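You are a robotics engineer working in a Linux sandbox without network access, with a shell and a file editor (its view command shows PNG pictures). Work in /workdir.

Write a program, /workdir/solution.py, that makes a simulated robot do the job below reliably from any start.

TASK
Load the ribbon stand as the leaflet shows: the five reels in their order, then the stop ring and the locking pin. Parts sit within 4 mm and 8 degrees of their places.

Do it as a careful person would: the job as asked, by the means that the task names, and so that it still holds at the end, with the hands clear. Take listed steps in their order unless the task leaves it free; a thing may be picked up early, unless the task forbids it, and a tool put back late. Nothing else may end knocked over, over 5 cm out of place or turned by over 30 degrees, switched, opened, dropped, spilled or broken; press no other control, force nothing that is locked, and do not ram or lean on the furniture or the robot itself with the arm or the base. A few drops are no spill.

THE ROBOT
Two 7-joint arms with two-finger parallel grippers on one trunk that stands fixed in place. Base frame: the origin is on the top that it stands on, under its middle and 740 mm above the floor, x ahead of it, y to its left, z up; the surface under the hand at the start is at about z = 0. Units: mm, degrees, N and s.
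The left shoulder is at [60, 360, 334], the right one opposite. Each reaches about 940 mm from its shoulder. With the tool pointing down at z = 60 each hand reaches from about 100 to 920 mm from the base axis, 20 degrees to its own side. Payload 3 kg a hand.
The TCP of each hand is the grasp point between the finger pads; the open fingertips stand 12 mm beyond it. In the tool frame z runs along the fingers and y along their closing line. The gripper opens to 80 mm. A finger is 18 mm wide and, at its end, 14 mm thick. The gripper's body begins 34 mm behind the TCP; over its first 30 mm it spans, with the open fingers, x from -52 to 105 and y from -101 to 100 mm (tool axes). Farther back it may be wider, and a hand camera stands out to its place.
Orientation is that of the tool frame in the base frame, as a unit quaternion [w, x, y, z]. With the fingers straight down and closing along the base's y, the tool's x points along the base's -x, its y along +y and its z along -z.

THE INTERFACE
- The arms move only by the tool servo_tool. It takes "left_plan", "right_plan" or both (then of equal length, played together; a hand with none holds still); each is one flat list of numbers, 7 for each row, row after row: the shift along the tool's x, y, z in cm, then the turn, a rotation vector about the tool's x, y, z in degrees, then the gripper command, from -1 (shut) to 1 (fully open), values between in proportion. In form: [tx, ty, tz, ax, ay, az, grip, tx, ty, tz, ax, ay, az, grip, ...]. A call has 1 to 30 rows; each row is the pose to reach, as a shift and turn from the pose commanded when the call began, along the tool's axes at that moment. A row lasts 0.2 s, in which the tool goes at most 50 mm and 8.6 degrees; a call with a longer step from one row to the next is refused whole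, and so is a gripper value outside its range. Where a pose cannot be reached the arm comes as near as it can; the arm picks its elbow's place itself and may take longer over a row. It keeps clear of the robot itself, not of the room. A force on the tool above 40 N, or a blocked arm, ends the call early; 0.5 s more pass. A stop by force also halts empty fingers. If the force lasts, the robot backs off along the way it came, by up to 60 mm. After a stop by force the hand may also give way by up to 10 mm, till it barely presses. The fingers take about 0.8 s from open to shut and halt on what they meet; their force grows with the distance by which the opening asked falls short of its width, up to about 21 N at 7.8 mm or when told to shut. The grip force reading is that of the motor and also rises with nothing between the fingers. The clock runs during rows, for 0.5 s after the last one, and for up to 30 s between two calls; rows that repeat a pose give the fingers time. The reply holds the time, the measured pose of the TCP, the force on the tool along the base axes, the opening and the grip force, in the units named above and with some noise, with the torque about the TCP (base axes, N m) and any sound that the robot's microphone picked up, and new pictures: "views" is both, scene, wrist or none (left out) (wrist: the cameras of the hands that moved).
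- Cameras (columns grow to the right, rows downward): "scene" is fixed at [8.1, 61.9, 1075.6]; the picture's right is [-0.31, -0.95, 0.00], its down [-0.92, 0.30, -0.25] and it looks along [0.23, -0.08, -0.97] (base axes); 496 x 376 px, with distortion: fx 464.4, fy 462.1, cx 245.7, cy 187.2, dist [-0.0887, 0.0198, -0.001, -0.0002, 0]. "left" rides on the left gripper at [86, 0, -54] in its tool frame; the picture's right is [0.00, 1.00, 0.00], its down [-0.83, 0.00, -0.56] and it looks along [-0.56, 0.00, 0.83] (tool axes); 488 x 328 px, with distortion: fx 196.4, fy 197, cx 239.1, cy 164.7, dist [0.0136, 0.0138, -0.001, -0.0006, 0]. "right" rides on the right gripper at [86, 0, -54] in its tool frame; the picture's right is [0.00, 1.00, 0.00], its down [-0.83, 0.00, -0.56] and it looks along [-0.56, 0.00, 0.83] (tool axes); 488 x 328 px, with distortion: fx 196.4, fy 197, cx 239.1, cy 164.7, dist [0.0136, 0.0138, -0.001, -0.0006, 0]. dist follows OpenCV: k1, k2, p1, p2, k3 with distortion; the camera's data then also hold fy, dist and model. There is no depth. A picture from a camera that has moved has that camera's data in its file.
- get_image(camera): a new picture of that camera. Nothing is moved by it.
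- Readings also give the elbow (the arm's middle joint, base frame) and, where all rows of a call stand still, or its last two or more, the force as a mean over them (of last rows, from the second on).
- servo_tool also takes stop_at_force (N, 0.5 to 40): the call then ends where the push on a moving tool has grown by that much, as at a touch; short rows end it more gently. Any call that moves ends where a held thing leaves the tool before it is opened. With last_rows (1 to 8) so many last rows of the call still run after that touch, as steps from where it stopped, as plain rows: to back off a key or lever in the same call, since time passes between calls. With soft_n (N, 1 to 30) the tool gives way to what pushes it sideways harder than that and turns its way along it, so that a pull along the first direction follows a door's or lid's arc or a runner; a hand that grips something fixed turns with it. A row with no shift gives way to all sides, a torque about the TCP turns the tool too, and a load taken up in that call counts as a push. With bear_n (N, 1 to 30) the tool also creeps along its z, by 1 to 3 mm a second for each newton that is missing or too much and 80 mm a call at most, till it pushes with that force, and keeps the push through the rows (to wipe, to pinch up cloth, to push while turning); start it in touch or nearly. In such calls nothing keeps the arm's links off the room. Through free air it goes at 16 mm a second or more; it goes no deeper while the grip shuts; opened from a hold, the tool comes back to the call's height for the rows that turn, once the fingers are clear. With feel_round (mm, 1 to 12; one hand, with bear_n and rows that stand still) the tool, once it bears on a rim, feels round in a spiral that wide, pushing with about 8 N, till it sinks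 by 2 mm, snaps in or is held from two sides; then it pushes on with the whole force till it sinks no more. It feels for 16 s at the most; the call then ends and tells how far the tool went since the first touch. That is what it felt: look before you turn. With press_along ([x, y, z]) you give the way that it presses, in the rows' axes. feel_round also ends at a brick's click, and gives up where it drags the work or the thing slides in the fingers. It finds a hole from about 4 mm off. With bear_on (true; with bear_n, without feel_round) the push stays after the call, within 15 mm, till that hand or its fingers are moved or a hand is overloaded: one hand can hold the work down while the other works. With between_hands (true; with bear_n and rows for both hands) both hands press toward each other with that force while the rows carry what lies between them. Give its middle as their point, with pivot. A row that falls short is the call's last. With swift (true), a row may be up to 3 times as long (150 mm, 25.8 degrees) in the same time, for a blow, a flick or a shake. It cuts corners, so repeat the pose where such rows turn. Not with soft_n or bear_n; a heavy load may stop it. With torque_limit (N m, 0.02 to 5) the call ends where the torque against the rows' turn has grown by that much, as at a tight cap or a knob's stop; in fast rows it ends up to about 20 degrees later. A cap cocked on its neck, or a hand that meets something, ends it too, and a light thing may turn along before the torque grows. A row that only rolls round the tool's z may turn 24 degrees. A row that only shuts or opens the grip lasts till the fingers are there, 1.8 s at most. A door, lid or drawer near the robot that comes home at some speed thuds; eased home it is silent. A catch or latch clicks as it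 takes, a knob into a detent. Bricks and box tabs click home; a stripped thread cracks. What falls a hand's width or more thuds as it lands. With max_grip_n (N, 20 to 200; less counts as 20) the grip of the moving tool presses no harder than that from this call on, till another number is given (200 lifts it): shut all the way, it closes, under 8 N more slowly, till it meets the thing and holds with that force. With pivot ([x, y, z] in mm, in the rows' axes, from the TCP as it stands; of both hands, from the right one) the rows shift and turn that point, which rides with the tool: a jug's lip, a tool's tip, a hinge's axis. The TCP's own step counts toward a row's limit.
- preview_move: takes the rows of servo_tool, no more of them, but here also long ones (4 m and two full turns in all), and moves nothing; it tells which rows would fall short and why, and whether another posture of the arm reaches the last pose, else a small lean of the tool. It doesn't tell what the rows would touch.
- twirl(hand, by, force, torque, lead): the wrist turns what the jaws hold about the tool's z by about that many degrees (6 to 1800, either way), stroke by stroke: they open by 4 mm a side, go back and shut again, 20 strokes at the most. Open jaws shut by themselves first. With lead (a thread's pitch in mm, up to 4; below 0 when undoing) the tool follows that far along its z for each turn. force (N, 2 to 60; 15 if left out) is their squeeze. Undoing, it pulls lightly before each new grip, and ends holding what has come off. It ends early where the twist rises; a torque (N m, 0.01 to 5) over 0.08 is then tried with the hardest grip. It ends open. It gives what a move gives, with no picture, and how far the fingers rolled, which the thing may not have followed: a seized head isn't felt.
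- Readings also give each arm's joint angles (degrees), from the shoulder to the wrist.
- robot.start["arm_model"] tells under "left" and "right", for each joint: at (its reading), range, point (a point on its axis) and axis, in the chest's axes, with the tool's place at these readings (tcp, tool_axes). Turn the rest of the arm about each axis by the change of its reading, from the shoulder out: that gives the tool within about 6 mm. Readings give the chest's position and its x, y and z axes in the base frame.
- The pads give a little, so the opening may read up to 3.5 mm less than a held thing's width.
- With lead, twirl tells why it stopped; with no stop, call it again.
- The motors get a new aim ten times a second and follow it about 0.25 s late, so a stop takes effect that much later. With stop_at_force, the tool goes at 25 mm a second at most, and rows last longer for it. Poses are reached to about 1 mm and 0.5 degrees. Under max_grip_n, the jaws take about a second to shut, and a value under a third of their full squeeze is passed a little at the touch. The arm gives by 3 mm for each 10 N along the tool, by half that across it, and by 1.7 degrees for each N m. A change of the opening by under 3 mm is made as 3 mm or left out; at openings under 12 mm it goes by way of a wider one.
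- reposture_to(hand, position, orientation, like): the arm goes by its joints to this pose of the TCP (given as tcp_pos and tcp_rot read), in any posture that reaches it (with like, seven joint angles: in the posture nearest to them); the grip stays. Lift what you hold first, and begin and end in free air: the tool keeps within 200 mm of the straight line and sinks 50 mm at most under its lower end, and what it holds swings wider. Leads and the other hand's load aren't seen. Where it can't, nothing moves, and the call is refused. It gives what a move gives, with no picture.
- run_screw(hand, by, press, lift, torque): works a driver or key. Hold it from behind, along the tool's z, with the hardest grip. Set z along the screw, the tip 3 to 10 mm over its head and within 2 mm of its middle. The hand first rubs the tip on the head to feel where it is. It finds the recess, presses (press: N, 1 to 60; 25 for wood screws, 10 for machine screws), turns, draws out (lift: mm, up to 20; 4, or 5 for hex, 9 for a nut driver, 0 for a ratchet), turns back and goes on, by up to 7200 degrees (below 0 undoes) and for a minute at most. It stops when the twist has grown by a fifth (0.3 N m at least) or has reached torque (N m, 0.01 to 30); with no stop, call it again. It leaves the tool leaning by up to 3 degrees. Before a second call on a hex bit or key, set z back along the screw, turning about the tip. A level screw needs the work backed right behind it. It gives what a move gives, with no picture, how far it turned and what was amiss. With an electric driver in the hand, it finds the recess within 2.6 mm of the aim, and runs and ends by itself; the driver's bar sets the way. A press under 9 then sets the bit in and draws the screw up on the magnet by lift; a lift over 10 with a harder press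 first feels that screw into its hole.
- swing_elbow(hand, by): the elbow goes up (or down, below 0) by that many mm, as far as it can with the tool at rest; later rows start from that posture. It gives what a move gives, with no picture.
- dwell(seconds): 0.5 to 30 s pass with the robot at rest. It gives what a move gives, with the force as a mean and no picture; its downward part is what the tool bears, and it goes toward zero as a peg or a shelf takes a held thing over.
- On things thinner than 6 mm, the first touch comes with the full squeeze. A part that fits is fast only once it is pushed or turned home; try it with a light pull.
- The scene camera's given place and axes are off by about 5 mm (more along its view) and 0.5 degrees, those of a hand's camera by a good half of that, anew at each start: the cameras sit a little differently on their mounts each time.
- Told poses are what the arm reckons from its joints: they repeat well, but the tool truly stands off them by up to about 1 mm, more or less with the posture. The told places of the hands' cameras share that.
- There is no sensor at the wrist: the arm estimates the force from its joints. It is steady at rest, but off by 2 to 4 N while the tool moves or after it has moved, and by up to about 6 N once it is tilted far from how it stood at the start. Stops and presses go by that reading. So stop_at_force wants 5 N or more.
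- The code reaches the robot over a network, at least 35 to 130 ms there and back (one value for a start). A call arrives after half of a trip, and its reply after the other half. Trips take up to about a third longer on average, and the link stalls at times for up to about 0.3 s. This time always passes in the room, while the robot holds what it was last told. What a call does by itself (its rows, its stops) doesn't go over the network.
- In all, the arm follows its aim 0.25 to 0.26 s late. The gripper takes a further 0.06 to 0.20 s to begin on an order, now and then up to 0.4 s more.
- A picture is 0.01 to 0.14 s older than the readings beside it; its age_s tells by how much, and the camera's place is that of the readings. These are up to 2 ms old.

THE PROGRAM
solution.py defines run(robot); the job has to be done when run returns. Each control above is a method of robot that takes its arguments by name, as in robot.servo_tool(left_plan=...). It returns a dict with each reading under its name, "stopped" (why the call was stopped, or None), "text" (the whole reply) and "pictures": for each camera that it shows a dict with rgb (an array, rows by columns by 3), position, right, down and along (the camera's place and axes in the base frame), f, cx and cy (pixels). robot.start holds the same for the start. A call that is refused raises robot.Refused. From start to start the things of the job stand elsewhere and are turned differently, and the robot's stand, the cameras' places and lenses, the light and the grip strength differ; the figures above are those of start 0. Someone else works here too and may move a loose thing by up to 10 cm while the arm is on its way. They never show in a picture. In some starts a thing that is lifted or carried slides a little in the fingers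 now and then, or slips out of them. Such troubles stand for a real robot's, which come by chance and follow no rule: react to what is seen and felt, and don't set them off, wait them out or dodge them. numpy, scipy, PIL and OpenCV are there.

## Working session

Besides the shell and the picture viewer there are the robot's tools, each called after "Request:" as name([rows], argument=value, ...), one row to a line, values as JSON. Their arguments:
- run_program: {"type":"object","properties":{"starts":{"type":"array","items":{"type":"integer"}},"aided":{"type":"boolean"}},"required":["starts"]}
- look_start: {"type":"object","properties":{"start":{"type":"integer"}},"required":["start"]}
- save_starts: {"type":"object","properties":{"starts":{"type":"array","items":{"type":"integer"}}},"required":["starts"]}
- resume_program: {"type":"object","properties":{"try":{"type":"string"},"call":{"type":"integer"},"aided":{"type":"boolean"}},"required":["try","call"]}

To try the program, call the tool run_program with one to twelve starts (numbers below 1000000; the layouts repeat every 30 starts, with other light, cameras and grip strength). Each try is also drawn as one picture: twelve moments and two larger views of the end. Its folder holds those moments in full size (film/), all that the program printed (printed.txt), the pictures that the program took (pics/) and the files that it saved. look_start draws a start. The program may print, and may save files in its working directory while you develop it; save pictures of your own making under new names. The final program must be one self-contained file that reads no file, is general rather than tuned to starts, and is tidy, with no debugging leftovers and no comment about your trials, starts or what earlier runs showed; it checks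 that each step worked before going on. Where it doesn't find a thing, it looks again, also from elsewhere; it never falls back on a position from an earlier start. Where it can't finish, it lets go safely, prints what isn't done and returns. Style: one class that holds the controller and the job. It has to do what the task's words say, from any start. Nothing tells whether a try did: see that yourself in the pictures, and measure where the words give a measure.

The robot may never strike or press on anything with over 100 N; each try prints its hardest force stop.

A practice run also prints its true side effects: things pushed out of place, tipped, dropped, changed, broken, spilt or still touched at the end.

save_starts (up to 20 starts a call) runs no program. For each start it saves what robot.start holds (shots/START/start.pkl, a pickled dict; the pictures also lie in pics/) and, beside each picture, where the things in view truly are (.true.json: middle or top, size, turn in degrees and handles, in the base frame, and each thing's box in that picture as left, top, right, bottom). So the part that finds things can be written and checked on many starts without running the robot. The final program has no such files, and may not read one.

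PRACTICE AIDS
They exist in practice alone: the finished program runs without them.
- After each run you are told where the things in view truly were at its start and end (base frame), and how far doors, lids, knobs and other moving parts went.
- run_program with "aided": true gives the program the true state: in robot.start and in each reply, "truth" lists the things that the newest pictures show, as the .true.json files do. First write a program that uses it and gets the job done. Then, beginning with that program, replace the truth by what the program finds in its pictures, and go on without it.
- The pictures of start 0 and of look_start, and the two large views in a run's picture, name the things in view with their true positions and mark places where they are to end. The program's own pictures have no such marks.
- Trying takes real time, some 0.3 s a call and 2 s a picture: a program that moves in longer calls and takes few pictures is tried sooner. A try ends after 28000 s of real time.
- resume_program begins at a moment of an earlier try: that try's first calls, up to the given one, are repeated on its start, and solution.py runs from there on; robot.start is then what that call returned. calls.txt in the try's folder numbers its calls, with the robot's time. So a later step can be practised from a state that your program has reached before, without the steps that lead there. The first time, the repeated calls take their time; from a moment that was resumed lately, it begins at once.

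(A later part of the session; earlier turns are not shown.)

```bash
cd /workdir && cat src/g_job.py
```

```text
    # ------------------------------------------------------------ handling

    def close_in(self, part, plan):
        """Bring the open hand by sight to its grip on a part; returns the part's frame in the tool."""
        planned, views = part.pose, []
        self.travel(plan.hand, plan.joints)
        self.set_fingers(plan.opening)
        for stage in (1, 2, 2):
            views.append(self.look())
            self.track(part, views)
            if stage == 1:
                self.mind_neighbours(part, views[0])
            pose = aimed(shift(*(part.pose - planned)[:3, 3]) @ planned, part.pose[:3, 0])
            change = pose @ inv(planned)
            opening, tool = self.make_room(part, change @ plan.grip.tool, plan.grip.span, margin=1.0)
            if tool is None:
                raise RuntimeError(f"there is no room for the fingers round the {part.name}")
            if opening < self.openings[self.hand]:
                self.set_fingers(opening)
            self.move(self.approach(tool)[stage], TOUCH + 2)
            self.way_out = self.approach(tool)[1]
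        return inv(self.tool()) @ change @ plan.grip.frame

    def drag(self, pin, plan):
        """Roll the pin along between the fingertips, from where they first touch it."""
        self.close_in(pin, plan)
        if not self.glide(shift(z=-12) @ self.tool(), TOUCH, stride=1):
            raise RuntimeError("the fingertips did not meet the pin")
        start = self.tool()
        self.glide(plan.grip.pull @ shift(z=0.5) @ start, TOUCH + 4, stride=2)
        pin.pose = shift(*(self.tool() - start)[:2, 3]) @ pin.pose
        self.way_out = shift(z=30) @ self.tool()
        self.withdraw()

    def pick(self, part, plan):
        """Take a part and lift it."""
        frame = self.close_in(part, plan)
        opening = self.openings[self.hand]
        self.set_fingers(0.0)
        if abs(self.width() - plan.grip.span + 1) > 4:
            self.set_fingers(opening)
            raise RuntimeError(f"the fingers did not close on the {part.name}")
        if abs(frame[1, 0]) < 0.3:
            frame = aimed(shift(y=-frame[1, 3]) @ frame, frame[:3, 0] * [1, 0, 1])
        self.load = Record(part=part, frame=frame, width=self.width(), setbacks=self.setbacks)
        self.way_out = LIFT @ self.way_out
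        self.move(LIFT @ self.tool(), touch=15)
        self.withdraw()

    def release(self):
        """Let go of the load where it is and draw the hand back."""
        part, width = self.load.part, self.load.width
        part.pose, self.load = self.tool() @ self.load.frame, None
        self.way_out = self.tool() @ shift(z=-part.radius - 15)
        self.set_fingers(min(80.0, width + 8))
        self.withdraw()

    def set_down(self, spots):
        """Put the load on one of the spots, or else on any free one."""
        part, held = self.load.part, self.load.frame
        plan = self.plan_set_down(self.hand, part, held, spots)
        if plan.cost == np.inf:
            attitude = self.tool() @ held
            attitude[:3, 3] = 0
            plan = self.plan_set_down(self.hand, part, held, [(0, spot) for spot in self.free_spots(part, attitude)])
        if plan.cost == np.inf:
            raise RuntimeError(f"there is no spot for the {part.name}")
        self.travel(self.hand, plan.joints)
        self.move(shift(z=6) @ plan.tool, touch=TOUCH + 2)
        self.glide(shift(z=-12) @ plan.tool, TOUCH, stride=1.5)
        self.release()

    def line_up(self, part, plan, gaps):
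        """Bring the load by sight ever nearer to the start of its way in; returns the grip that it has."""
        self.travel(self.hand, plan.joints)
        planned, views = self.load.frame, []
        for gap in gaps:
            views.append(self.look())
            self.track(self.stand, views)
            slide = step_between(planned, self.load.frame)
            if norm(slide[:3]) > 5 or norm(slide[3:]) > 8:
                raise RuntimeError(f"the {part.name} has slid in the fingers")
            grip = plan.grip @ planned @ inv(self.load.frame)
            self.move(self.tool_for(part, grip, self.depth(part) + gap), TOUCH + 2)
            self.way_out = self.tool_for(part, grip, self.depth(part) + gaps[0])
        return grip

    def hang(self, part, plan):
        """Slip the load onto the rod's end, and let go once the rod is felt to bear it."""
        grip = self.line_up(part, plan, (15, 4))
        self.glide(self.tool_for(part, grip, plan.end), min(12 + 3 * self.setbacks, 18), stride=2.5)
        if self.shortfall(part, self.tool() @ self.load.frame) > self.depth(part) - part.width / 2 - 8:
            raise RuntimeError(f"the {part.name} did not go onto the rod")
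        if not self.glide(shift(z=-9) @ self.tool(), TOUCH, stride=1):
            raise RuntimeError(f"the rod does not bear the {part.name}")
        part.on_rod = True
        self.release()

    def insert_pin(self, plan):
        """Set the pin into its hole; a miss is made up mostly along the line of sight, where the camera sees worst."""
        pin, depth = self.pin, self.depth(self.pin)
        grip = self.line_up(pin, plan, (15, 7, 3))
        sightline = (self.tool() @ self.cameras[self.hand].place - self.seat(pin))[:2, 3]
        x, y = sightline / norm(sightline)
        for along, across in POKES:
            aside = shift(along * x - across * y, along * y + across * x)
            if along or across:
                self.move(aside @ self.tool_for(pin, grip, depth + 4))
            met = self.glide(aside @ self.tool_for(pin, grip, -4), TOUCH, stride=1)
            if met and self.shortfall(pin, self.tool() @ self.load.frame) < depth / 2:
                pin.on_rod = True
                return self.release()
            self.move(shift(z=self.tool_for(pin, grip, depth + 4)[2, 3] - self.tool()[2, 3]) @ self.tool())
        raise RuntimeError("the pin did not go into its hole")

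    def push_home(self, part):
        """See whether a part on the rod is in its place; if it is not, push it there with the fingertips."""
        plan = self.plan_push(part)
        if plan.cost == np.inf:
            raise RuntimeError(f"the {part.name} cannot be reached on the rod")
        self.travel(plan.hand, plan.joints)
        self.set_fingers(FORK)
        views = [self.look()]
        self.track(self.stand, views)
        self.track(part, views)
        short = self.shortfall(part, part.pose)
        if short < 2.5:
            self.stand = joined(self.stand, part, inv(self.stand.pose) @ self.seat(part))
            part.home, part.on_rod, part.pose = True, False, None
            return
        if part is self.pin:
            self.set_fingers(0.0)
        self.move(self.tool_for(part, plan.grip, short + 8), TOUCH + 2)
        if not self.glide(self.tool_for(part, plan.grip, 4), TOUCH + 2):
            self.glide(self.tool_for(part, plan.grip, -3), TOUCH, stride=1)
        part.pose = self.tool() @ inv(plan.grip)
        self.way_out = self.tool_for(part, plan.grip, self.shortfall(part, part.pose) + 8)
        self.withdraw()

    def fetch(self, part):
        """Take a part so that it can go onto the stand; one that lies awkwardly is first moved to a better spot."""
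        plan = self.plan_fetch(part)
        spots = [spot for spot in self.good_spots(part) if spot[0] < plan.cost - 3] if plan.cost > 10 else []
        detour = self.plan_shift(part, spots) if spots else Record(cost=np.inf)
        drag = self.plan_drag(part) if part is self.pin and plan.cost > 12 else Record(cost=np.inf)
        if drag.cost < detour.cost:
            self.drag(part, drag)
        elif detour.cost < np.inf:
            self.pick(part, detour)
            self.set_down(spots)
        elif plan.cost < np.inf:
            self.pick(part, plan)
        else:
            self.stale = True
            raise RuntimeError(f"no grip can bring the {part.name} to the stand")

    def mount(self, part):
        """Put the load on the stand; if that can't be done as it is held, put it down to be taken anew."""
        plan = self.plan_mount(self.hand, part, self.load.frame)
        if plan.cost == np.inf or self.setbacks > self.load.setbacks + 3:
            self.set_down(self.good_spots(part))
        elif part is self.pin:
            self.insert_pin(plan)
        else:
            self.hang(part, plan)

    # ------------------------------------------------------------ the job

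    def advance(self):
        """Take the next step with the first part that is not in its place."""
        part = next(part for part in self.parts if not part.home)
        self.withdraw()
        if self.stale:
            self.survey()
        elif self.load:
            self.mount(part)
        elif part.pose is None:
            self.stale = True
            raise RuntimeError(f"the {part.name} was not found")
        elif part.on_rod:
            self.push_home(part)
        else:
            self.fetch(part)
        if part.home:
            self.setbacks = 0

    def park_both(self):
        for self.hand in HANDS:
            self.move(raised(self.tool(), 400))
        for self.hand in HANDS:
            self.travel(self.hand, PARKED)

    def work(self):
        self.park_both()
        for _ in range(120):
            if all(part.home for part in self.parts):
                return
            try:
                self.advance()
            except RuntimeError as trouble:
                self.setbacks += 1
                print(f"Setback: {trouble}.")
                if self.setbacks > 12:
                    return

    def clear_away(self):
        """Put down whatever is still held, and take the hand away."""
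        self.withdraw()
        if self.load:
            self.set_down([])
        self.travel(self.hand, PARKED)

    def run(self):
        for stage in (self.work, self.clear_away):
            try:
                stage()
            except RuntimeError as trouble:
                print(f"Stopped: {trouble}.")
        missing = [part.name for part in self.parts if not part.home]
        print("Not in place: " + ", ".join(missing) + "." if missing else "The stand is loaded.")


def run(robot):
    Loader(robot).run()
```

```bash
cd /workdir && cat src/a_space.py src/b_shapes.py src/d_arm.py
```

```text
"""Load the ribbon stand: five reels in the leaflet's order, the stop ring, the locking pin.

The hand cameras find each thing by fitting a model of it to colours and edges. Grips and
arm postures are chosen against a model of the room. Units are mm, degrees and N.
"""
import itertools
from types import SimpleNamespace as Record

import cv2
import numpy as np
from scipy.spatial.transform import Rotation

inv = np.linalg.inv
norm = np.linalg.norm


# ---------------------------------------------------------------- frames and solids

def nudge(step):
    """The frame(s) for a shift and a rotation vector, six numbers each."""
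    step = np.asarray(step, float)
    frame = np.zeros(step.shape[:-1] + (4, 4))
    spin = Rotation.from_rotvec(step[..., 3:].reshape(-1, 3), degrees=True)
    frame[..., :3, :3] = spin.as_matrix().reshape(step.shape[:-1] + (3, 3))
    frame[..., :3, 3] = step[..., :3]
    frame[..., 3, 3] = 1
    return frame


def step_between(start, end):
    """The shift and rotation vector from start to end, in the axes of start."""
    frame = inv(start) @ end
    spin = Rotation.from_matrix(frame[..., :3, :3].reshape(-1, 3, 3)).as_rotvec(degrees=True)
    return np.concatenate([frame[..., :3, 3], spin.reshape(frame.shape[:-2] + (3,))], -1)


def shift(x=0.0, y=0.0, z=0.0):
    frame = np.eye(4)
    frame[:3, 3] = x, y, z
    return frame


def turn(axis, degrees):
    frame = np.eye(4)
    i, j = {"x": (1, 2), "y": (2, 0), "z": (0, 1)}[axis]
    c, s = np.cos(np.radians(degrees)), np.sin(np.radians(degrees))
    frame[i, i], frame[i, j], frame[j, i], frame[j, j] = c, -s, s, c
    return frame


def carry(frame, points):
    return points @ frame[..., :3, :3].swapaxes(-1, -2) + frame[..., None, :3, 3]


def heading(frame):
    return np.degrees(np.arctan2(frame[1, 0], frame[0, 0]))


def levelled(frame):
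    """The frame rolled about its x until its y is level."""
    rise = np.degrees(np.arcsin(np.clip(frame[2, 0], -1, 1)))
    return shift(*frame[:3, 3]) @ turn("z", heading(frame)) @ turn("y", -rise)


def grounded(frame):
    """The frame set flat on the table."""
    return shift(*frame[:2, 3]) @ turn("z", heading(frame))


def aimed(frame, axis):
    """The frame turned the shortest way until its x lies along the axis."""
    old, new = frame[:3, 0], np.divide(axis, norm(axis))
    normal = np.cross(old, new)
    angle = np.degrees(np.arctan2(norm(normal), old @ new))
    return frame @ nudge(np.r_[0, 0, 0, normal @ frame[:3, :3] * angle / max(norm(normal), 1e-9)])


def raised(frame, height):
    return shift(z=max(0.0, height - frame[2, 3])) @ frame


def box(low, high):
    low, high = np.array(low, float), np.array(high, float)
    return Record(frame=shift(*(low + high) / 2), half=(high - low) / 2, round=False)


def drum(start, end, radius):
    """A cylinder along x."""
    return Record(frame=shift((start + end) / 2), half=np.array([(end - start) / 2, radius, radius]), round=True)


def placed(frame, solids):
    return [Record(frame=frame @ s.frame, half=s.half, round=s.round) for s in solids]


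def distance(solids, points):
    """Signed distance of each point from the nearest solid."""
    nearest = np.full(points.shape[:-1], np.inf)
    for solid in solids:
        x, y, z = np.moveaxis(np.abs((points - solid.frame[:3, 3]) @ solid.frame[:3, :3]), -1, 0)
        if solid.round:
            over = np.stack([x - solid.half[0], np.hypot(y, z) - solid.half[1]])
        else:
            over = np.stack([x - solid.half[0], y - solid.half[1], z - solid.half[2]])
        outside = np.sqrt((np.maximum(over, 0) ** 2).sum(0))
        nearest = np.minimum(nearest, outside + np.minimum(over.max(0), 0))
    return nearest


def first_hit(solids, eye, rays, shrink=0.0):
    """How many ray lengths from the eye each ray meets a solid."""
    nearest = np.full(rays.shape[:-1], np.inf)
    for solid in solids:
        half = solid.half - shrink
        origin = (eye - solid.frame[:3, 3]) @ solid.frame[:3, :3]
        way = np.moveaxis(rays @ solid.frame[:3, :3], -1, 0) + 1e-9
        middle = [-o / w for o, w in zip(origin, way)]
        span = [h / np.abs(w) for h, w in zip(half, way)]
        if solid.round:
            square = way[1] ** 2 + way[2] ** 2
            mid = -(origin[1] * way[1] + origin[2] * way[2]) / square
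            chord = mid ** 2 - (origin[1] ** 2 + origin[2] ** 2 - half[1] ** 2) / square
            middle[1:], span[1:] = [mid], [np.sign(chord) * np.sqrt(np.abs(chord))]
        enter = np.max(np.subtract(middle, span), 0)
        leave = np.min(np.add(middle, span), 0)
        nearest = np.minimum(nearest, np.where((enter < leave) & (enter > 0), enter, np.inf))
    return nearest


# ---------------------------------------------------------------- the things

RED, GOLD, GREEN, PINK, BLUE, BROWN, BRASS, WOOD, PLY, BLACK, PAPER, WHITE, TABLE, UNSEEN = range(14)
SHADES = {      # hue and its play; least and greatest saturation; least and greatest brightness
    RED: (2, 12, 0.36, 2, 35, 300), GOLD: (44, 7, 0.45, 2, 60, 300), GREEN: (125, 45, 0.22, 2, 25, 300),
    PINK: (344, 14, 0.17, 0.62, 60, 300), BLUE: (212, 18, 0.18, 2, 40, 300), BROWN: (31.5, 6.5, 0.55, 2, 30, 300),
    BRASS: (55, 18, 0.36, 2, 30, 300), WOOD: (35, 6, 0.38, 0.68, 60, 300), PLY: (36, 10, 0.19, 0.4, 70, 300),
    BLACK: (0, 999, -1, 0.33, -50, 95), PAPER: (25, 45, -1, 0.16, 130, 300), WHITE: (0, 999, -1, 0.45, 45, 300),
    TABLE: (138, 32, 0.06, 0.24, 45, 300)}
REELS = {"red": (RED, 26), "gold": (GOLD, 20), "green": (GREEN, 26), "pink": (PINK, 20), "blue": (BLUE, 26)}
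POST_FACE, ROD_TIP, CROSS_HOLE = -75.0, 79.2, 64.2      # along the stand, from its middle
ROD_HEIGHT, ROD_RADIUS, BORE = 95.15, 6.15, 6.33
PIN_SHOULDER, PIN_TIP = 25.1, 36.5                      # along the pin, from the middle of its head


def circle(count=48):
    angles = np.arange(count) * 2 * np.pi / count
    return np.c_[np.cos(angles), np.sin(angles)]


def oblong(width, height, across, upward):
    corners = np.array([[1, -1], [1, 1], [-1, 1], [-1, -1], [1, -1]]) * [width / 2, height / 2]
    counts = (upward, across, upward, across)
    return np.concatenate([np.linspace(a, b, n, endpoint=False) for a, b, n in zip(corners, corners[1:], counts)])


def loft(section, profile, frame=np.eye(4)):
    """Sweep a section along x. A profile row is: x, scale, colour of the next band, its divisions."""
    bands = list(zip(profile, profile[1:]))
    rows = np.vstack([np.linspace(a[:2], b[:2], a[3], endpoint=False) for a, b in bands] + [profile[-1][:2]])
    along = np.broadcast_to(rows[:, None, :1], (len(rows), len(section), 1))
    here = carry(frame, np.concatenate([along, rows[:, None, 1:] * section], -1))
    there = np.roll(here, -1, 1)
    index = np.arange((len(rows) - 1) * len(section)).reshape(-1, len(section))
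    return dict(
        centres=((here[:-1] + here[1:] + there[:-1] + there[1:]) / 4).reshape(-1, 3),
        areas=(np.cross(there[:-1] - here[1:], there[1:] - here[:-1]) / 2).reshape(-1, 3),
        colours=np.repeat([a[2] for a, _ in bands for _ in range(a[3])], len(section)),
        edges=np.vstack([np.stack([here[1:-1], there[1:-1]], 2), np.stack([there[:-1], there[1:]], 2)]).reshape(-1, 2, 3),
        sides=np.vstack([np.stack([index[:-1], index[1:]], 2), np.stack([index, np.roll(index, -1, 1)], 2)]).reshape(-1, 2))


def thing(name, colour, meshes, solids, **facts):
    """A model: faces with outward area vectors, the edges between them, and evenly spread spots."""
    mesh = {key: np.concatenate([m[key] for m in meshes]) for key in meshes[0]}
    firsts = np.cumsum([0] + [len(m["centres"]) for m in meshes])
    mesh["sides"] = np.concatenate([m["sides"] + first for m, first in zip(meshes, firsts)])
    total = np.cumsum(norm(mesh["areas"], axis=1) * (mesh["colours"] != UNSEEN))
    spots = np.searchsorted(total, (np.arange(1, 301) * 0.618034) % 1 * total[-1])
    return Record(name=name, colour=colour, solids=solids, spots=spots, surface=total[-1],
                  pose=None, is_part="width" in facts, on_rod=False, home=False, **mesh, **facts)


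def uncovered(item, frame, solids):
    """A model's mesh at this frame, without what the solids cover."""
    centres, areas = carry(frame, item.centres), item.areas @ frame[:3, :3].T
    bare = distance(solids, centres + 2 * areas / (norm(areas, axis=1, keepdims=True) + 1e-9)) > 0
    kept = bare[item.sides].all(1)
    return dict(centres=centres, areas=areas, colours=np.where(bare, item.colours, UNSEEN),
                edges=carry(frame, item.edges[kept]), sides=item.sides[kept])


def joined(base, part, frame):
    """One model of a thing and a part that sits on it at this frame."""
    added = placed(frame, part.solids)
    whole = thing(base.name, base.colour, [uncovered(base, np.eye(4), added), uncovered(part, frame, base.solids)],
                  base.solids + added)
    whole.pose = base.pose
    return whole


def reel(name):
    colour, width = REELS[name]
    a, b, rim, label = width / 2 + 0.1, width / 2 - 1.55, 27.85, 23.8
    profile = [(a, BORE, UNSEEN, 1), (-a, BORE, WHITE, 2), (-a, 11.95, colour, 3), (-a, label, WHITE, 1), (-a, rim, WHITE, 1),
               (-b, rim, WHITE, 1), (-b, 26.3, colour, 6), (b, 26.3, WHITE, 1), (b, rim, WHITE, 1), (a, rim, WHITE, 1),
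               (a, label, colour, 3), (a, 11.95, WHITE, 2), (a, BORE, UNSEEN, 1), (a - 0.01, BORE)]
    solids = [drum(-a, a, 26.4), drum(-a, -b, 28), drum(b, a, 28)]
    return thing(name + " reel", colour, [loft(circle(), profile)], solids, width=width, radius=28.0)


def stop_ring():
    profile = [(6, BORE, UNSEEN, 1), (-6, BORE, BROWN, 4), (-6, 17, BROWN, 1), (-5, 17.9, BROWN, 4),
               (5, 17.9, BROWN, 1), (6, 17, BROWN, 4), (6, BORE, UNSEEN, 1), (5.99, BORE)]
    return thing("stop ring", BROWN, [loft(circle(), profile)], [drum(-6, 6, 18)], width=12, radius=18.0)


def locking_pin():
    profile = [(-9.5, 0, RED, 2), (-9.5, 5, RED, 3), (-5.5, 9.65, RED, 5), (5.5, 9.65, RED, 3), (9.6, 5.3, RED, 1),
               (9.6, 3.75, BRASS, 12), (PIN_SHOULDER, 3.75, BRASS, 1), (PIN_SHOULDER, 2, BRASS, 6),
               (PIN_TIP - 2, 2, BRASS, 2), (PIN_TIP, 0.9, BRASS, 1), (PIN_TIP, 0)]
    solids = [drum(-9.5, 9.6, 5.5), drum(-5.5, 5.5, 9.8), drum(5, PIN_SHOULDER, 3.75), drum(PIN_SHOULDER, PIN_TIP - 1, 2)]
    return thing("locking pin", RED, [loft(circle(32), profile)], solids, width=19, radius=10.0)


def ribbon_stand():
    base = loft(oblong(102.8, 12, 14, 1), [(-97.7, 0, BLACK, 3), (-97.7, 1, BLACK, 24), (97.7, 1, BLACK, 3), (97.7, 0)], shift(z=6))
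    post = loft(oblong(42, 104, 8, 16), [(-94.4, 0, WOOD, 4), (-94.4, 1, WOOD, 4), (-76.2, 1, WOOD, 4), (-76.2, 0)], shift(z=64))
    rod = loft(circle(), [(POST_FACE + 3, ROD_RADIUS, WOOD, 50), (ROD_TIP - 4.3, ROD_RADIUS, WOOD, 3),
                          (ROD_TIP, 3.6, WOOD, 1), (ROD_TIP, 0)], shift(z=ROD_HEIGHT))
    hole = loft(circle(24), [(0, 2.6, WOOD, 1), (0, 2.25, UNSEEN, 1), (0, 0)],
                shift(CROSS_HOLE, 0, ROD_HEIGHT + ROD_RADIUS - 0.2) @ turn("y", -90))
    solids = [box((-97.7, -51.5, 0), (97.7, 51.5, 12)), box((-94.4, -21, 0), (-76.2, 21, 116))]
    solids += placed(shift(z=ROD_HEIGHT), [drum(POST_FACE, ROD_TIP - 3, ROD_RADIUS)])
    return thing("stand", BLACK, [base, post, rod, hole], solids)


def parts_board():
    slab = loft(oblong(210, 280, 20, 26), [(0, 0, UNSEEN, 1), (0, 1, PLY, 1), (16, 1, PLY, 12), (16, 0)],
                turn("z", 90) @ turn("y", -90) @ turn("x", 90))
    return thing("board", PLY, [slab], [box((-140, -105, 0), (140, 105, 16))])


SHEET = turn("y", -55)      # in the leaflet's frame: x up the sheet from its lower edge, z out of it


def leaflet():
    sheet = loft(oblong(420, 322, 30, 24), [(-2, 1, UNSEEN, 1), (0, 1, PAPER, 12), (0, 0)], SHEET @ shift(161) @ turn("y", -90))
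    solids = placed(SHEET, [box((0, -210, -30), (322, 210, 0))]) + [box((100, -210, 0), (190, 210, 135))]
    return thing("leaflet", PAPER, [sheet], solids)


def finger_pads(opening):
    """The clear edges of the two black pads in the tool's frame, as a model whose every edge is a contour."""
    lines = [((8.83, 1.5, 9.5), (8.83, 8.3, 9.5), 4), ((8.83, 9.3, 8.2), (8.83, 9.41, -4.6), 8),
             ((6.9, 7.62, -6.21), (-5.5, 7.58, -6.21), 6), ((-7.11, 1.5, -6.21), (-7.11, 6.6, -6.21), 4)]
    chains = [np.linspace(start, end, count + 1) + [0, opening / 2, 0] for start, end, count in lines]
    edges = np.concatenate([np.stack([chain[:-1], chain[1:]], 1) * [1, side, 1] for chain in chains for side in (1, -1)])
    return Record(edges=edges, sides=np.tile([0, 1], (len(edges), 1)), centres=np.zeros((2, 3)),
                  areas=np.array([[1, 0, 0], [-1, 0, 0]]), colours=np.array([BLACK, BLACK]), solids=[])

# ---------------------------------------------------------------- the arms

DOWN = turn("x", 180)       # a tool that points down, with its camera on the side of +x
UPRIGHT = turn("y", -90)
PARKED = np.array([0, -45, 0, 100, 0, 125, 0], float)
MAST = [box((-110, -30, 0), (82, 30, 110))] + placed(UPRIGHT, [drum(0, 45, 54)])
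MAST += placed(shift(z=100) @ turn("y", -12), [box((-30, -18, 0), (12, 18, 1000))])


def hand_balls(opening):
    """Balls (x, y, z, radius) that cover the gripper and its camera, in the tool's frame."""
    balls = [(x, side * (opening / 2 + share * thick), z, 0)
             for z, thick in ((12, 14), (2, 14), (-8, 16), (-20, 21), (-32, 26))
             for x in (-9, 0, 9) for share in (0, 0.5, 1) for side in (-1, 1)]
    balls += [(x, y, -45, 15) for x in (-20, 0, 20) for y in np.linspace(-90, 90, 11)]
    balls += [(0, y, -72, 38) for y in np.linspace(-68, 68, 5)]
    balls += [(-42, 0, -55, 17), (-40, 0, -80, 20), (86, 0, -56, 24), (55, 0, -78, 26)]
    return np.array(balls, float)


def part_balls(part, frame):
    return np.c_[carry(frame, part.centres[part.spots[:120]]), np.zeros(120)]


def make_arm(model, chest):
    """Joint twists from the arm's model, and balls that cover its links."""
    axes = np.array(model["axis"]) @ chest[:3, :3].T
    axes /= norm(axes, axis=1, keepdims=True)
    points = carry(chest, np.array(model["point"]))
    tool = shift(*model["tcp"])
    tool[:3, :3] = Rotation.from_matrix(np.transpose(model["tool_axes"])).as_matrix()
    tool = chest @ tool
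    twists = np.zeros((7, 4, 4))
    twists[:, :3, :3] = np.cross(np.eye(3), axes[:, None])
    twists[:, :3, 3] = np.cross(points, axes)
    shoulder, elbow, wrist = points[1], points[3], points[5]
    forearm = axes[4] * np.sign(axes[4] @ (wrist - elbow))
    balls = [(0, shoulder - [0, 0, k], 50) for k in (110, 220)] + [(0, shoulder + axes[1] * k, 68) for k in (-62, 62)]
    balls += [(1, shoulder + (points[2] - shoulder) * k, 72) for k in (0.45, 0.8)]
    balls += [(2, elbow + axes[3] * k, 70) for k in (-55, 0, 55)]
    balls += [(4, wrist - forearm * back + axes[5] * out, radius) for back, out, radius in
              ((370, 0, 72), (290, 0, 72), (220, 10, 70), (150, 55, 58), (75, 78, 56), (0, 78, 62), (0, 0, 64))]
    balls += [(5, tool[:3, 3] - tool[:3, 2] * back, 58) for back in (145, 200, 240)]
    links, centres, radii = map(np.array, zip(*balls))
    column = placed(shift(*shoulder[:2]) @ UPRIGHT, [drum(0, 70, 74), drum(70, shoulder[2] + 70, 61)])
    foot = placed(shift(*shoulder[:2]), [box((-160, -100, 0), (20, 100, 140))])
    return Record(zero=np.array(model["at"]), limits=np.array(model["range"]).T, axes=axes, points=points, tool=tool,
                  twists=twists, links=links, centres=centres, radii=radii, base=column + foot)


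def link_frames(arm, joints):
    angles = np.radians(joints - arm.zero)[..., None, None]
    frames = np.eye(4) + np.sin(angles) * arm.twists + (1 - np.cos(angles)) * (arm.twists @ arm.twists)
    for k in range(1, 7):
        frames[..., k, :, :] = frames[..., k - 1, :, :] @ frames[..., k, :, :]
    return frames


def tool_at(arm, joints):
    return link_frames(arm, joints)[..., 6, :, :] @ arm.tool


def follow(arm, joints, goal, rounds):
    """Postures led to a tool pose by the least joint motion, and whether each got there."""
    for _ in range(rounds + 1):
        frames = link_frames(arm, joints)
        tool = frames[:, 6] @ arm.tool
        step = step_between(tool, goal).reshape(-1, 2, 3) * [[1 / 300], [np.pi / 180]]
        error = (step @ tool[:, :3, :3].swapaxes(1, 2)).reshape(-1, 6)
        size = norm(error, axis=1)
        axes = (frames[..., :3, :3] @ arm.axes[..., None])[..., 0]
        points = (frames[..., :3, :3] @ arm.points[..., None])[..., 0] + frames[..., :3, 3]
        effect = np.concatenate([np.cross(axes, tool[:, None, :3, 3] - points) / 300, axes], -1)
        push = np.linalg.solve(effect.swapaxes(1, 2) @ effect + 2e-3 * np.eye(6), error[..., None])
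        change = np.degrees(effect @ push)[..., 0] / np.maximum(1, size / 0.5)[:, None]
        joints = np.clip(joints + change, *arm.limits)
    return joints, size < 2e-3


def postures_along(arm, poses):
    """Joint tracks (track, step, joint) that run through the tool poses well inside the limits."""
    side = np.sign(arm.axes[0, 2])
    aim = side * np.degrees(np.arctan2(*(poses[0][:3, 3] - arm.points[0])[1::-1]))
    seeds = np.array([(aim + swing, lean, twist, 130, 0, 50, roll) for swing, twist in
                      ((0, 0), (-35, 35), (35, -35), (35, 35), (-35, -35), (-70, 70), (70, -70))
                      for lean in (-30, 25) for roll in (-160, -45, 70)], float)
    joints, there = follow(arm, seeds, poses[0], 16)
    joints = joints[there]
    track = joints[np.unique(np.round(joints / 12), axis=0, return_index=True)[1], None]
    for start, end in zip(poses[:1] + poses, poses):
        step = step_between(start, end)
        count = int(max(norm(step[:3]) / 35, norm(step[3:]) / 8)) + 1
        for k in range(1, count + 1):
            if not len(track):
                return track
            joints, there = follow(arm, track[:, -1], start @ nudge(step * k / count), 2)
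            inside = np.all((joints > arm.limits[0] + 5) & (joints < arm.limits[1] - 5), 1)
            track = np.concatenate([track, joints[:, None]], 1)[there & inside]
    return track


def find_way(start, goal, clear, limits, chance):
    """Postures from start to goal with clear lines between them; a tree of such ways is grown from either end."""
    trees = [[start]], [[goal]]
    for attempt in range(1200):
        tree, other = trees[attempt % 2], trees[1 - attempt % 2]
        if attempt:
            aim = chance.dirichlet([1, 1, 0.5]) @ [start, goal, PARKED] + chance.normal(0, 10 + attempt ** 0.5, 7)
            way = min(tree, key=lambda way: norm(aim - way[-1]))
            joints = np.clip(way[-1] + (aim - way[-1]) * min(1, 35 / norm(aim - way[-1])), limits[0] + 6, limits[1] - 6)
            if not clear(way[-1], joints):
                continue
            tree.append(way + [joints])
        rest = min(other, key=lambda rest: norm(rest[-1] - tree[-1][-1]))
        if clear(tree[-1][-1], rest[-1]):
            way = (tree[-1] + rest[::-1])[::-1 if attempt % 2 else 1]
            for k in range(len(way) - 2, 0, -1):
                if clear(way[k - 1], way[k + 1]):
                    del way[k]
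            return way[1:]
    raise RuntimeError("there is no clear way for the arm")


def arm_balls(arm, joints, extra):
    """Centres and radii of the links' balls, followed by extra balls that ride with the tool."""
    frames = link_frames(arm, joints)
    links = frames[..., arm.links, :, :]
    centres = (links[..., :3, :3] @ arm.centres[..., None])[..., 0] + links[..., :3, 3]
    riding = carry(frames[..., 6, :, :] @ arm.tool, extra[:, :3])
    return np.concatenate([centres, riding], -2), np.r_[arm.radii, extra[:, 3]]


def strain(arm, track):
    """How awkward each joint track is: near a limit, or with the elbow swung out."""
    room = np.minimum(track - arm.limits[0], arm.limits[1] - track).min((1, 2))
    return np.maximum(0, 20 - room) / 6 + (np.abs(track[..., 2]) + np.abs(track[..., 4])).max(1) / 90
```

```bash
cd /workdir && cat src/c_vision.py src/f_job.py
```

```text
# ---------------------------------------------------------------- pictures

def finger_solids(opening):
    inner = opening / 2
    finger = [box((-10, inner - 0.5, -14), (10, inner + 16, 13)), box((-12, inner, -40), (12, inner + 28, -12)),
              box((-17, inner - 1, -60), (17, inner + 42, -27))]
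    return finger + placed(turn("z", 180), finger)


def told_eye(picture):
    eye = shift(*picture["position"])
    eye[:3, :3] = Rotation.from_matrix(np.transpose([picture[k] for k in ("right", "down", "along")])).as_matrix()
    return eye


def ramp(value, low, high, soft):
    return np.clip(np.minimum(value - low, high - value) / soft + 0.5, 0, 1)


def likeness(image):
    """For each colour a map of how well each pixel has it, from 0 to 1."""
    hue, saturation, brightness = np.moveaxis(cv2.cvtColor(image, cv2.COLOR_RGB2HSV), -1, 0)
    saturation = saturation * brightness / (brightness + 10)
    maps = np.zeros((UNSEEN,) + hue.shape, np.float32)
    for colour, (middle, play, pale, deep, dark, light) in SHADES.items():
        off = (hue - middle + 180) % 360 - 180
        maps[colour] = (ramp(off, -play, play, play / 2) * ramp(brightness, dark, light, 30)
                        * ramp(saturation, pale, deep, 0.03 + 0.25 * saturation))
    return maps


def make_view(picture, camera, opening):
    tool = told_eye(picture) @ inv(camera.told)
    image = cv2.GaussianBlur(picture["rgb"].astype(np.float32), (0, 0), 0.6) * camera.gains
    return Record(picture=picture, tool=tool, eye=tool @ camera.place, fingers=placed(tool, finger_solids(opening)),
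                  dist=picture["dist"], focal=np.array([picture["f"], picture["fy"]]),
                  centre=np.array([picture["cx"], picture["cy"]]), image=image, maps=likeness(image))


def pixels(view, points):
    """Where points, given in the camera's frame, show in the picture."""
    x, y = np.moveaxis(points[..., :2] / np.maximum(points[..., 2:], 1), -1, 0)
    k1, k2, p1, p2 = view.dist[:4]
    square = np.minimum(x * x + y * y, 4)
    swell = 1 + square * (k1 + k2 * square)
    return view.centre + view.focal * np.stack([x * swell + 2 * p1 * x * y + p2 * (square + 2 * x * x),
                                                y * swell + 2 * p2 * x * y + p1 * (square + 2 * y * y)], -1)


def inside(view, spots, border=0):
    return np.all((spots >= border) & (spots <= np.array(view.image.shape[1::-1]) - 1 - border), -1)


def rays_through(view, spots):
    """The rays through pixels, in the base frame, each one unit deep along the camera's axis."""
    lens = np.array([[view.focal[0], 0, view.centre[0]], [0, view.focal[1], view.centre[1]], [0, 0, 1]])
    flat = cv2.undistortPoints(spots.reshape(-1, 1, 2).astype(float), lens, np.array(view.dist)).reshape(spots.shape)
    return np.concatenate([flat, np.ones_like(flat[..., :1])], -1) @ view.eye[:3, :3].T


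def depth_map(view, solids):
    """How deep in the picture the first of the solids stands at each pixel."""
    height, width = view.image.shape[:2]
    rays = rays_through(view, np.dstack(np.meshgrid(np.arange(1.5, width, 4), np.arange(1.5, height, 4))))
    return first_hit(solids, view.eye[:3, 3], rays).repeat(4, 0).repeat(4, 1)[:height, :width]


def sample(view, maps, layers, points):
    """The maps' values where points, given in the camera's frame, show; and whether they are in the picture."""
    spots = pixels(view, points)
    shown = inside(view, spots) & (points[..., 2] > 15)
    columns, rows = np.moveaxis(np.where(shown[..., None], spots + 0.5, 0).astype(int), -1, 0)
    return [values[layers, rows, columns] if values.ndim == 3 else values[rows, columns] for values in maps], shown


def evidence(view, item):
    """For each colour a map of how each pixel speaks for (1) or against (-1) a thing's face of that colour."""
    maps = view.maps - view.maps[TABLE]
    if item.colour <= BROWN:
        maps[:BRASS] = 1.6 * view.maps[:BRASS] - 0.6
        maps[WHITE] = -(view.maps[item.colour] + view.maps[TABLE]) / 3
    return maps


def agreement(item, poses, sights, count=300):
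    """For each pose: the pixels that agree with the model less those that don't, and all that it shows in."""
    spots = item.spots[:count]
    normals = item.areas[spots] / norm(item.areas[spots], axis=1, keepdims=True)
    agree, area = np.zeros((2, len(poses)))
    for view, maps, depths in sights:
        to_camera = inv(view.eye) @ poses
        points = carry(to_camera, item.centres[spots])
        (votes, depth), shown = sample(view, (maps, depths), item.colours[spots], points)
        facing = np.maximum(0, -np.sum(normals @ to_camera[:, :3, :3].swapaxes(1, 2) * points, -1))
        cover = facing / np.maximum(points[..., 2], 15) ** 3 * (shown & (points[..., 2] < depth + 2))
        cover *= view.focal[0] ** 2 * item.surface / count
        agree += np.sum(cover * votes, 1)
        area += np.sum(cover, 1)
    return agree, area


def borne_out(item, pose, sights):
    (agree,), (area,) = agreement(item, pose[None], sights)
    return agree > 0.12 * area + 30


def climb(seeds, worth, spread, rounds, chance):
    """Improve the best of the seed poses by ever smaller random steps; returns the best pose reached."""
    poses, worths = seeds, worth(seeds, 80)
    for keep, size in zip(np.geomspace(24, 1, rounds).round().astype(int), np.geomspace(1, 0.07, rounds)):
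        poses = poses[np.argsort(-worths)[:keep]]
        steps = chance.normal(size=(len(poses), max(16, 200 // len(poses)), 6)) * spread * size
        steps[:, 0] = 0
        trials = poses[:, None] @ nudge(steps)
        values = worth(trials.reshape(-1, 4, 4), 120 if size > 0.3 else 300).reshape(steps.shape[:2])
        poses, worths = trials[np.arange(len(poses)), values.argmax(1)], values.max(1)
    return poses[worths.argmax()]


def seeds_in(item, sights, heights, rests, chance):
    """Poses that put a thing where pixels of its colour are, turned at random from its resting attitudes."""
    points = []
    for view, maps, depths in sights:
        rows, columns = np.nonzero((maps[item.colour] > 0.3) & (depths > 0))
        if len(rows):
            chosen = chance.integers(len(rows), size=1600 // len(sights))
            rays = rays_through(view, np.c_[columns[chosen], rows[chosen]])
            reach = (chance.uniform(*heights, len(rays)) - view.eye[2, 3]) / np.minimum(rays[:, 2], -0.01)
            points.append(view.eye[:3, 3] + rays * reach[:, None])
    points = np.concatenate(points or [np.zeros((0, 3))])
    steps = np.c_[points, np.zeros((len(points), 2)), chance.uniform(-180, 180, len(points))]
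    return nudge(steps) @ np.array(rests)[chance.integers(len(rests), size=len(points))]


def outline(item, pose, view, others):
    """The model's visible contours: points, pixels, normals (one pixel or half a millimetre long) and lengths."""
    eye = view.eye[:3, 3]
    to_camera = inv(view.eye) @ pose
    front = np.sum(item.areas * (inv(to_camera)[:3, 3] - item.centres), 1)[item.sides] > 0
    colours = item.colours[item.sides]
    edges = item.edges[(front[:, 0] != front[:, 1]) | (front.all(1) & (colours[:, 0] != colours[:, 1]))]
    points = edges.mean(1)
    ends = pixels(view, carry(to_camera, edges))
    spots, run = ends.mean(1), ends[:, 1] - ends[:, 0]
    length = norm(run, axis=1)
    rays = carry(pose, points) - eye
    depth = carry(to_camera, points)[:, 2]
    shown = inside(view, spots, 5) & (depth > 15) & (length > 0.2)
    shown &= first_hit(placed(pose, item.solids), eye, rays, 0.4) > 1
    shown &= first_hit(view.fingers + others, eye, rays) > 1 - 1 / norm(rays, axis=1)
    length = length[shown] / np.maximum(1, 0.5 * view.focal[0] / depth[shown])
    return points[shown], spots[shown], run[shown, ::-1] * [-1, 1] / length[:, None], length


def nearest_edges(view, spots, normals, reach):
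    """How far along its normal the clearest edge lies from each spot, and how sharp that edge is."""
    steps = np.arange(-reach - 1.5, reach + 1.51, 0.25)
    lines = spots[:, None] + normals[:, None] * steps[:, None]
    sideways = normals[:, None, ::-1] * [1, -1]
    profile = np.mean([cv2.remap(view.image, (lines + sideways * k).astype(np.float32), None, cv2.INTER_CUBIC,
                                 borderMode=cv2.BORDER_REPLICATE) for k in (-1, 0, 1)], 0)
    slope = norm(profile[:, 4:] - profile[:, :-4], axis=2)
    middle, steps = slope[:, 2:-2], steps[4:-4]
    peaks = middle * (middle >= slope[:, 1:-3]) * (middle >= slope[:, 3:-1])
    best = (peaks * np.exp(-0.5 * (steps / reach) ** 2)).argmax(1)
    rows = np.arange(len(best))
    before, at, after = (slope[rows, best + k] for k in (0, 2, 4))
    between = np.clip((before - after) / np.minimum(before - 2 * at + after, -1e-6), -2, 2)
    return steps[best] + between / 4, peaks[rows, best]


def fit_edges(item, pose, views, others, play, reaches):
    """Draw the model's contours onto the pictures' edges: the pose, and the share of them that lie on one."""
    state, spread, share = np.zeros(6), np.maximum(play, 0.001), 0.0
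    for reach in reaches:
        found = []
        for view in views:
            points, spots, normals, length = outline(item, pose @ nudge(state), view, others)
            if len(points):
                off, sharp = nearest_edges(view, spots, normals, reach)
                weight = np.minimum(sharp / 30, 1) * (sharp > 6) * np.minimum(length / 3, 1)
                scales = normals / np.sum(normals ** 2, 1, keepdims=True)
                found.append((view, points, spots + normals * off[:, None], scales, weight))
        if not found:
            return pose, 0.0
        weights = np.concatenate([f[4] for f in found])
        for _ in range(3):
            poses = pose @ nudge(state + np.vstack([np.zeros(6), 1e-3 * np.eye(6)]))
            misses = np.hstack([np.sum((pixels(view, carry(inv(view.eye) @ poses, points)) - seen) * scales, -1)
                                for view, points, seen, scales, _ in found])
            miss, slopes = misses[0], (misses[1:] - misses[0]) / 1e-3
            trust = slopes * weights / (1 + (miss / (reach / 4)) ** 2) / 0.5 ** 2
            state -= np.linalg.solve(trust @ slopes.T + np.diag(spread ** -2), trust @ miss + state / spread ** 2)
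        share = np.mean((np.abs(miss) < 0.8) & (weights > 0))
    return pose @ nudge(state), share


def settled(part, pose, floor):
    """The nearest pose in which a part lies or stands straight on its floor, and the play that is left to it."""
    standing = abs(pose[2, 0]) > 0.7
    pose = shift(*pose[:3, 3]) @ turn("z", heading(pose)) @ turn("y", -90 * np.sign(pose[2, 0]) * standing)
    lowest = carry(pose, part.centres)[:, 2].min()
    return shift(z=np.clip(lowest, 0, floor) - lowest) @ pose, (2, 2, 2, 0, 0.3, 0.3 if standing else 6)


def calibrate(camera, views, opening):
    """Find how a camera sits on its mount, and its colour cast, from the fingers in its pictures."""
    views = [Record(**{**vars(view), "eye": camera.place, "fingers": []}) for view in views]
    fits = [fit_edges(finger_pads(opening), shift(*start), views, [], (9, 9, 9, 0.3, 0.3, 0.3), (6, 4, 3, 2, 1.5, 1.2))
            for start in itertools.product((0, -4, 4), repeat=3)]
    pose, share = max(fits, key=lambda fit: fit[1])
    camera.place = inv(pose) @ camera.place
    flanks = np.array([(9, side * (opening / 2 + y), z) for side in (1, -1) for y, z in ((12, 4), (12.5, 0), (13, -3), (17, -15))])
    columns, rows = pixels(views[0], carry(inv(camera.place), flanks)).round().astype(int).T
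    grey = np.median([view.image[rows, columns] for view in views], (0, 1))
    camera.gains = camera.gains * grey.mean() / grey
    return share


def ground_map(views, colour, points):
    """How well each point has a colour, in the view that shows it best."""
    found = [sample(view, [view.maps[colour]], None, carry(inv(view.eye), points)) for view in views]
    return np.max([values * shown for (values,), shown in found], 0)


def table_ends(views):
    """How far the table top reaches: to the right, to the left and ahead."""
    ahead, across = np.arange(100, 1000, 10.0), np.arange(-1000, 1001, 10.0)
    top = ground_map(views, TABLE, np.dstack(np.meshgrid(ahead, across, [0.0], indexing="ij")))
    top = cv2.medianBlur(top.astype(np.float32), 3) > 0.5
    columns, rows = across[top[:40].mean(0) > 0.5], ahead[top.mean(1) > 0.15]
    if not len(columns) or not len(rows):
        raise RuntimeError("the table top was not seen")
    return columns.min(), columns.max(), rows.max()


def reel_order(views, pose):
    """The reels' colours from the post outward, as the leaflet's picture from above has them."""
    colours = np.array([colour for colour, _ in REELS.values()])
    upward, across = np.arange(12.0, 76), np.arange(-20.0, -175, -1)
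    points = carry(pose @ SHEET, np.dstack(np.meshgrid(upward, across, [0.0], indexing="ij")))
    heights = np.array([[np.convolve(ground_map([view], colour, points).sum(0), np.ones(11) / 11, "same")
                         for colour in colours] for view in views])
    best = heights[heights.max(2).min(1).argmax()]
    if best.max(1).min() < 19:
        raise RuntimeError("the leaflet could not be read")
    return colours[np.argsort(best.argmax(1))].tolist()



    # ------------------------------------------------------------ looking

    def look(self):
        """A view from the working hand; what it holds is found anew in it."""
        picture = self.robot.get_image(camera=self.hand)["pictures"][self.hand]
        view = make_view(picture, self.cameras[self.hand], self.width())
        if self.load:
            part = self.load.part
            pose = self.locate(part, [view], HELD, [view.tool @ self.load.frame])
            if pose is None:
                raise RuntimeError(f"the {part.name} is not seen well in the fingers")
            self.load.frame = inv(view.tool) @ pose
            view.fingers += placed(pose, part.solids)
        return view

    def riders(self, item):
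        return [part for part in self.parts if part.on_rod and item is self.stand]

    def put(self, item, pose):
        """Note where a thing is; the stand takes what hangs on its rod along."""
        for part in self.riders(item):
            part.pose = pose @ inv(item.pose) @ part.pose
        item.pose = pose

    def floor(self, points):
        """The height of the table, a board or the stand's base under each point."""
        slabs = [placed(item.pose, item.solids[:1]) for item in self.boards + [self.stand]]
        return np.max([2 * slab[0].half[2] * (distance(slab, points * [1, 1, 0] + [0, 0, 6]) < 0) for slab in slabs], 0)

    def sight(self, item, view, anywhere=False):
        """A view, its evidence for a thing, and how deep it sees; a wide search blanks out the known things."""
        known = self.room(item, *self.riders(item))
        depths = depth_map(view, view.fingers + known)
        if anywhere:
            ground = placed(shift(z=0 if item.colour == PLY else 22), self.fixed[:1])
            depths[depth_map(view, known) < depth_map(view, ground) - 0.1] = 0
        return view, evidence(view, item), depths

    def locate(self, item, views, play, seeds=None):
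        """Fit a thing to the views, from seed poses or from anywhere; None if they don't bear the fit out."""
        anywhere = seeds is None
        sights = [self.sight(item, view, anywhere) for view in views]

        def worth(poses, count):
            agree, area = agreement(item, poses, sights, count)
            if play is LOOSE:
                lowest = carry(poses, item.centres[item.spots[:120]])[..., 2].min(1)
                astray = np.abs(lowest - np.clip(lowest, -1, self.floor(poses[:, :3, 3]) + 1))
                agree -= area * astray / 10
            return agree

        if anywhere:
            heights, rests = ((5, 50), [np.eye(4)] * 3 + [turn("y", 90)]) if play is LOOSE else ((0, 0), [np.eye(4)])
            seeds = seeds_in(item, sights, heights, rests, self.chance)
        if len(seeds) < 1 + anywhere:
            return None
        spread = np.where(np.array(play) > 1.5, play, 0)
        if anywhere:
            starts = [climb(some, worth, 3 * spread, 10, self.chance) for some in (seeds[::2], seeds[1::2])]
        else:
            starts = [seeds[0], climb(np.array(seeds), worth, spread, 7, self.chance)]
        trials = [settled(item, start, self.floor(start[:3, 3])) for start in starts if play is LOOSE]
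        trials += [(start, play) for start in starts]
        riders = self.riders(item)
        others = self.fixed + self.solids(item, *riders)
        riding = [solid for part in riders for solid in placed(inv(item.pose) @ part.pose, part.solids)]
        reaches = (8, 5, 3, 2, 1.5, 1.2) if anywhere and play is FURNITURE else (4, 3, 2, 1.5, 1.2)
        fits = [fit_edges(item, start, views, others + placed(start, riding), leeway, reaches) for start, leeway in trials]
        pose, share = fits[np.argmax(np.array([share for _, share in fits]) - np.linspace(0, 0.1, len(fits)))]
        (ag,), (ar,) = agreement(item, pose[None], sights); self.last = (share, ag / max(ar, 1), ar, [round(f[1], 2) for f in fits])   # DEV
        if share < 0.42 or not borne_out(item, pose, sights):
            return None
        return shift(z=max(0, -carry(pose, item.centres)[:, 2].min())) @ pose if play is LOOSE else pose

    def search(self, item, views):
        """Look for a thing round about where it was last seen, in the way that suits it."""
        if not item.is_part:
            steps = self.chance.uniform(-1, 1, (300, 6)) * [110, 110, 0, 0, 0, 25] * np.linspace(0, 1, 300)[:, None] ** 0.5
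            return self.locate(item, views, FURNITURE, grounded(item.pose) @ nudge(steps))
        if not item.on_rod:
            return self.locate(item, views, LOOSE, [levelled(item.pose)])
        seeds = [self.seat(item) @ shift(-short) for short in np.arange(0, self.depth(item) - item.width / 2, 2.0)]
        return self.locate(item, views, LEANING if item is self.pin else SLIDING, seeds)

    def track(self, item, views):
        """Fit a thing anew; if it is not about where it was thought to be, the plan for it is void."""
        before, pose = item.pose, self.search(item, views)
        if pose is None or not borne_out(item, pose, [self.sight(item, views[-1])]):
            pose = self.search(item, views[-1:])
        if pose is None and item.is_part and not item.on_rod:
            pose = self.locate(item, views[-1:], LOOSE)
        if pose is None:
            self.stale = True
            raise RuntimeError(f"the {item.name} is not seen where it was")
        self.put(item, pose)
        change = step_between(before, aimed(shift(*(pose - before)[:3, 3]) @ before, pose[:3, 0]))
        if norm(change[:3]) > 15 or norm(change[3:]) > 12:
            raise RuntimeError(f"the {item.name} has moved")

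    def mind_neighbours(self, part, view):
        """Before the hand goes down to a part, make sure of the bigger things round it."""
        for item in self.boards + [self.leaflet]:
            if 0 < distance(placed(shift(z=part.pose[2, 3] - 8) @ item.pose, item.solids), part.pose[:3, 3]) < 60:
                pose = self.locate(item, self.overview + [view], FURNITURE, [item.pose])
                item.pose = item.pose if pose is None else grounded(pose)
        shown = agreement(self.stand, self.stand.pose[None], [self.sight(self.stand, view)])[1][0]
        if shown > 5000 and self.setbacks < 2:
            pose = self.locate(self.stand, [view], FURNITURE, [self.stand.pose])
            if pose is None or norm((pose - self.stand.pose)[:3, 3]) > 20:
                self.stale = True
                raise RuntimeError("the stand is not seen where it was")

    def overlook(self, hand, viewpoints):
        """Views of the table from high above."""
        views = []
        for x, y, yaw in viewpoints:
            _, joints = self.posture_for(hand, [shift(x, y, 380) @ turn("z", 180 + yaw) @ turn("y", -28) @ DOWN])
            if joints is not None:
                self.travel(hand, joints)
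                if not self.load and self.width() < 75:
                    self.set_fingers(80.0)
                views.append(self.look())
        camera = self.cameras[hand]
        if views and camera.place is camera.told:
            calibrate(camera, views, self.width())
            views = [make_view(view.picture, camera, self.width()) for view in views]
        return views

    def survey(self):
        """Look over the table, each time from other places, and find everything anew."""
        viewpoints = next(self.viewpoints)
        hands = [self.hand] if self.load else sorted(HANDS, key=lambda hand: hand != self.hand)
        views = [view for hand in hands for view in self.overlook(hand, viewpoints[hand])]
        if not views:
            raise RuntimeError("the table could not be looked over")
        self.take_stock(views)

    def take_stock(self, views):
        if not self.overview:
            right, left, ahead = table_ends(views)
            self.bounds = [box((ahead, -2000, 0), (2000, 2000, 2000)), box((-2000, left, 0), (2000, 2000, 2000)),
                           box((-2000, -2000, 0), (2000, right, 2000))]
        for item in [self.leaflet] + self.boards + [self.stand]:
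            pose = self.search(item, views) if self.overview else None
            if pose is None and (item is self.stand or not self.overview):
                pose = self.locate(item, views, FURNITURE)
                if pose is None:
                    raise RuntimeError(f"the {item.name} was not found")
            if pose is not None:
                self.put(item, grounded(pose))
        if not self.overview:
            order = reel_order(views, self.leaflet.pose)
            self.parts[:len(order)] = sorted(self.parts[:len(order)], key=lambda part: order.index(part.colour))
        self.overview = views
        waiting = [part for part in self.parts if not part.home]
        for part in waiting[1:] if self.load else waiting:
            for on_rod in (part.on_rod, not part.on_rod) if part is waiting[0] else (False,):
                part.on_rod = on_rod
                part.pose = self.search(part, views) if on_rod else self.locate(part, views, LOOSE)
                if part.pose is not None:
                    break
                part.on_rod = False
        self.stale = False
```

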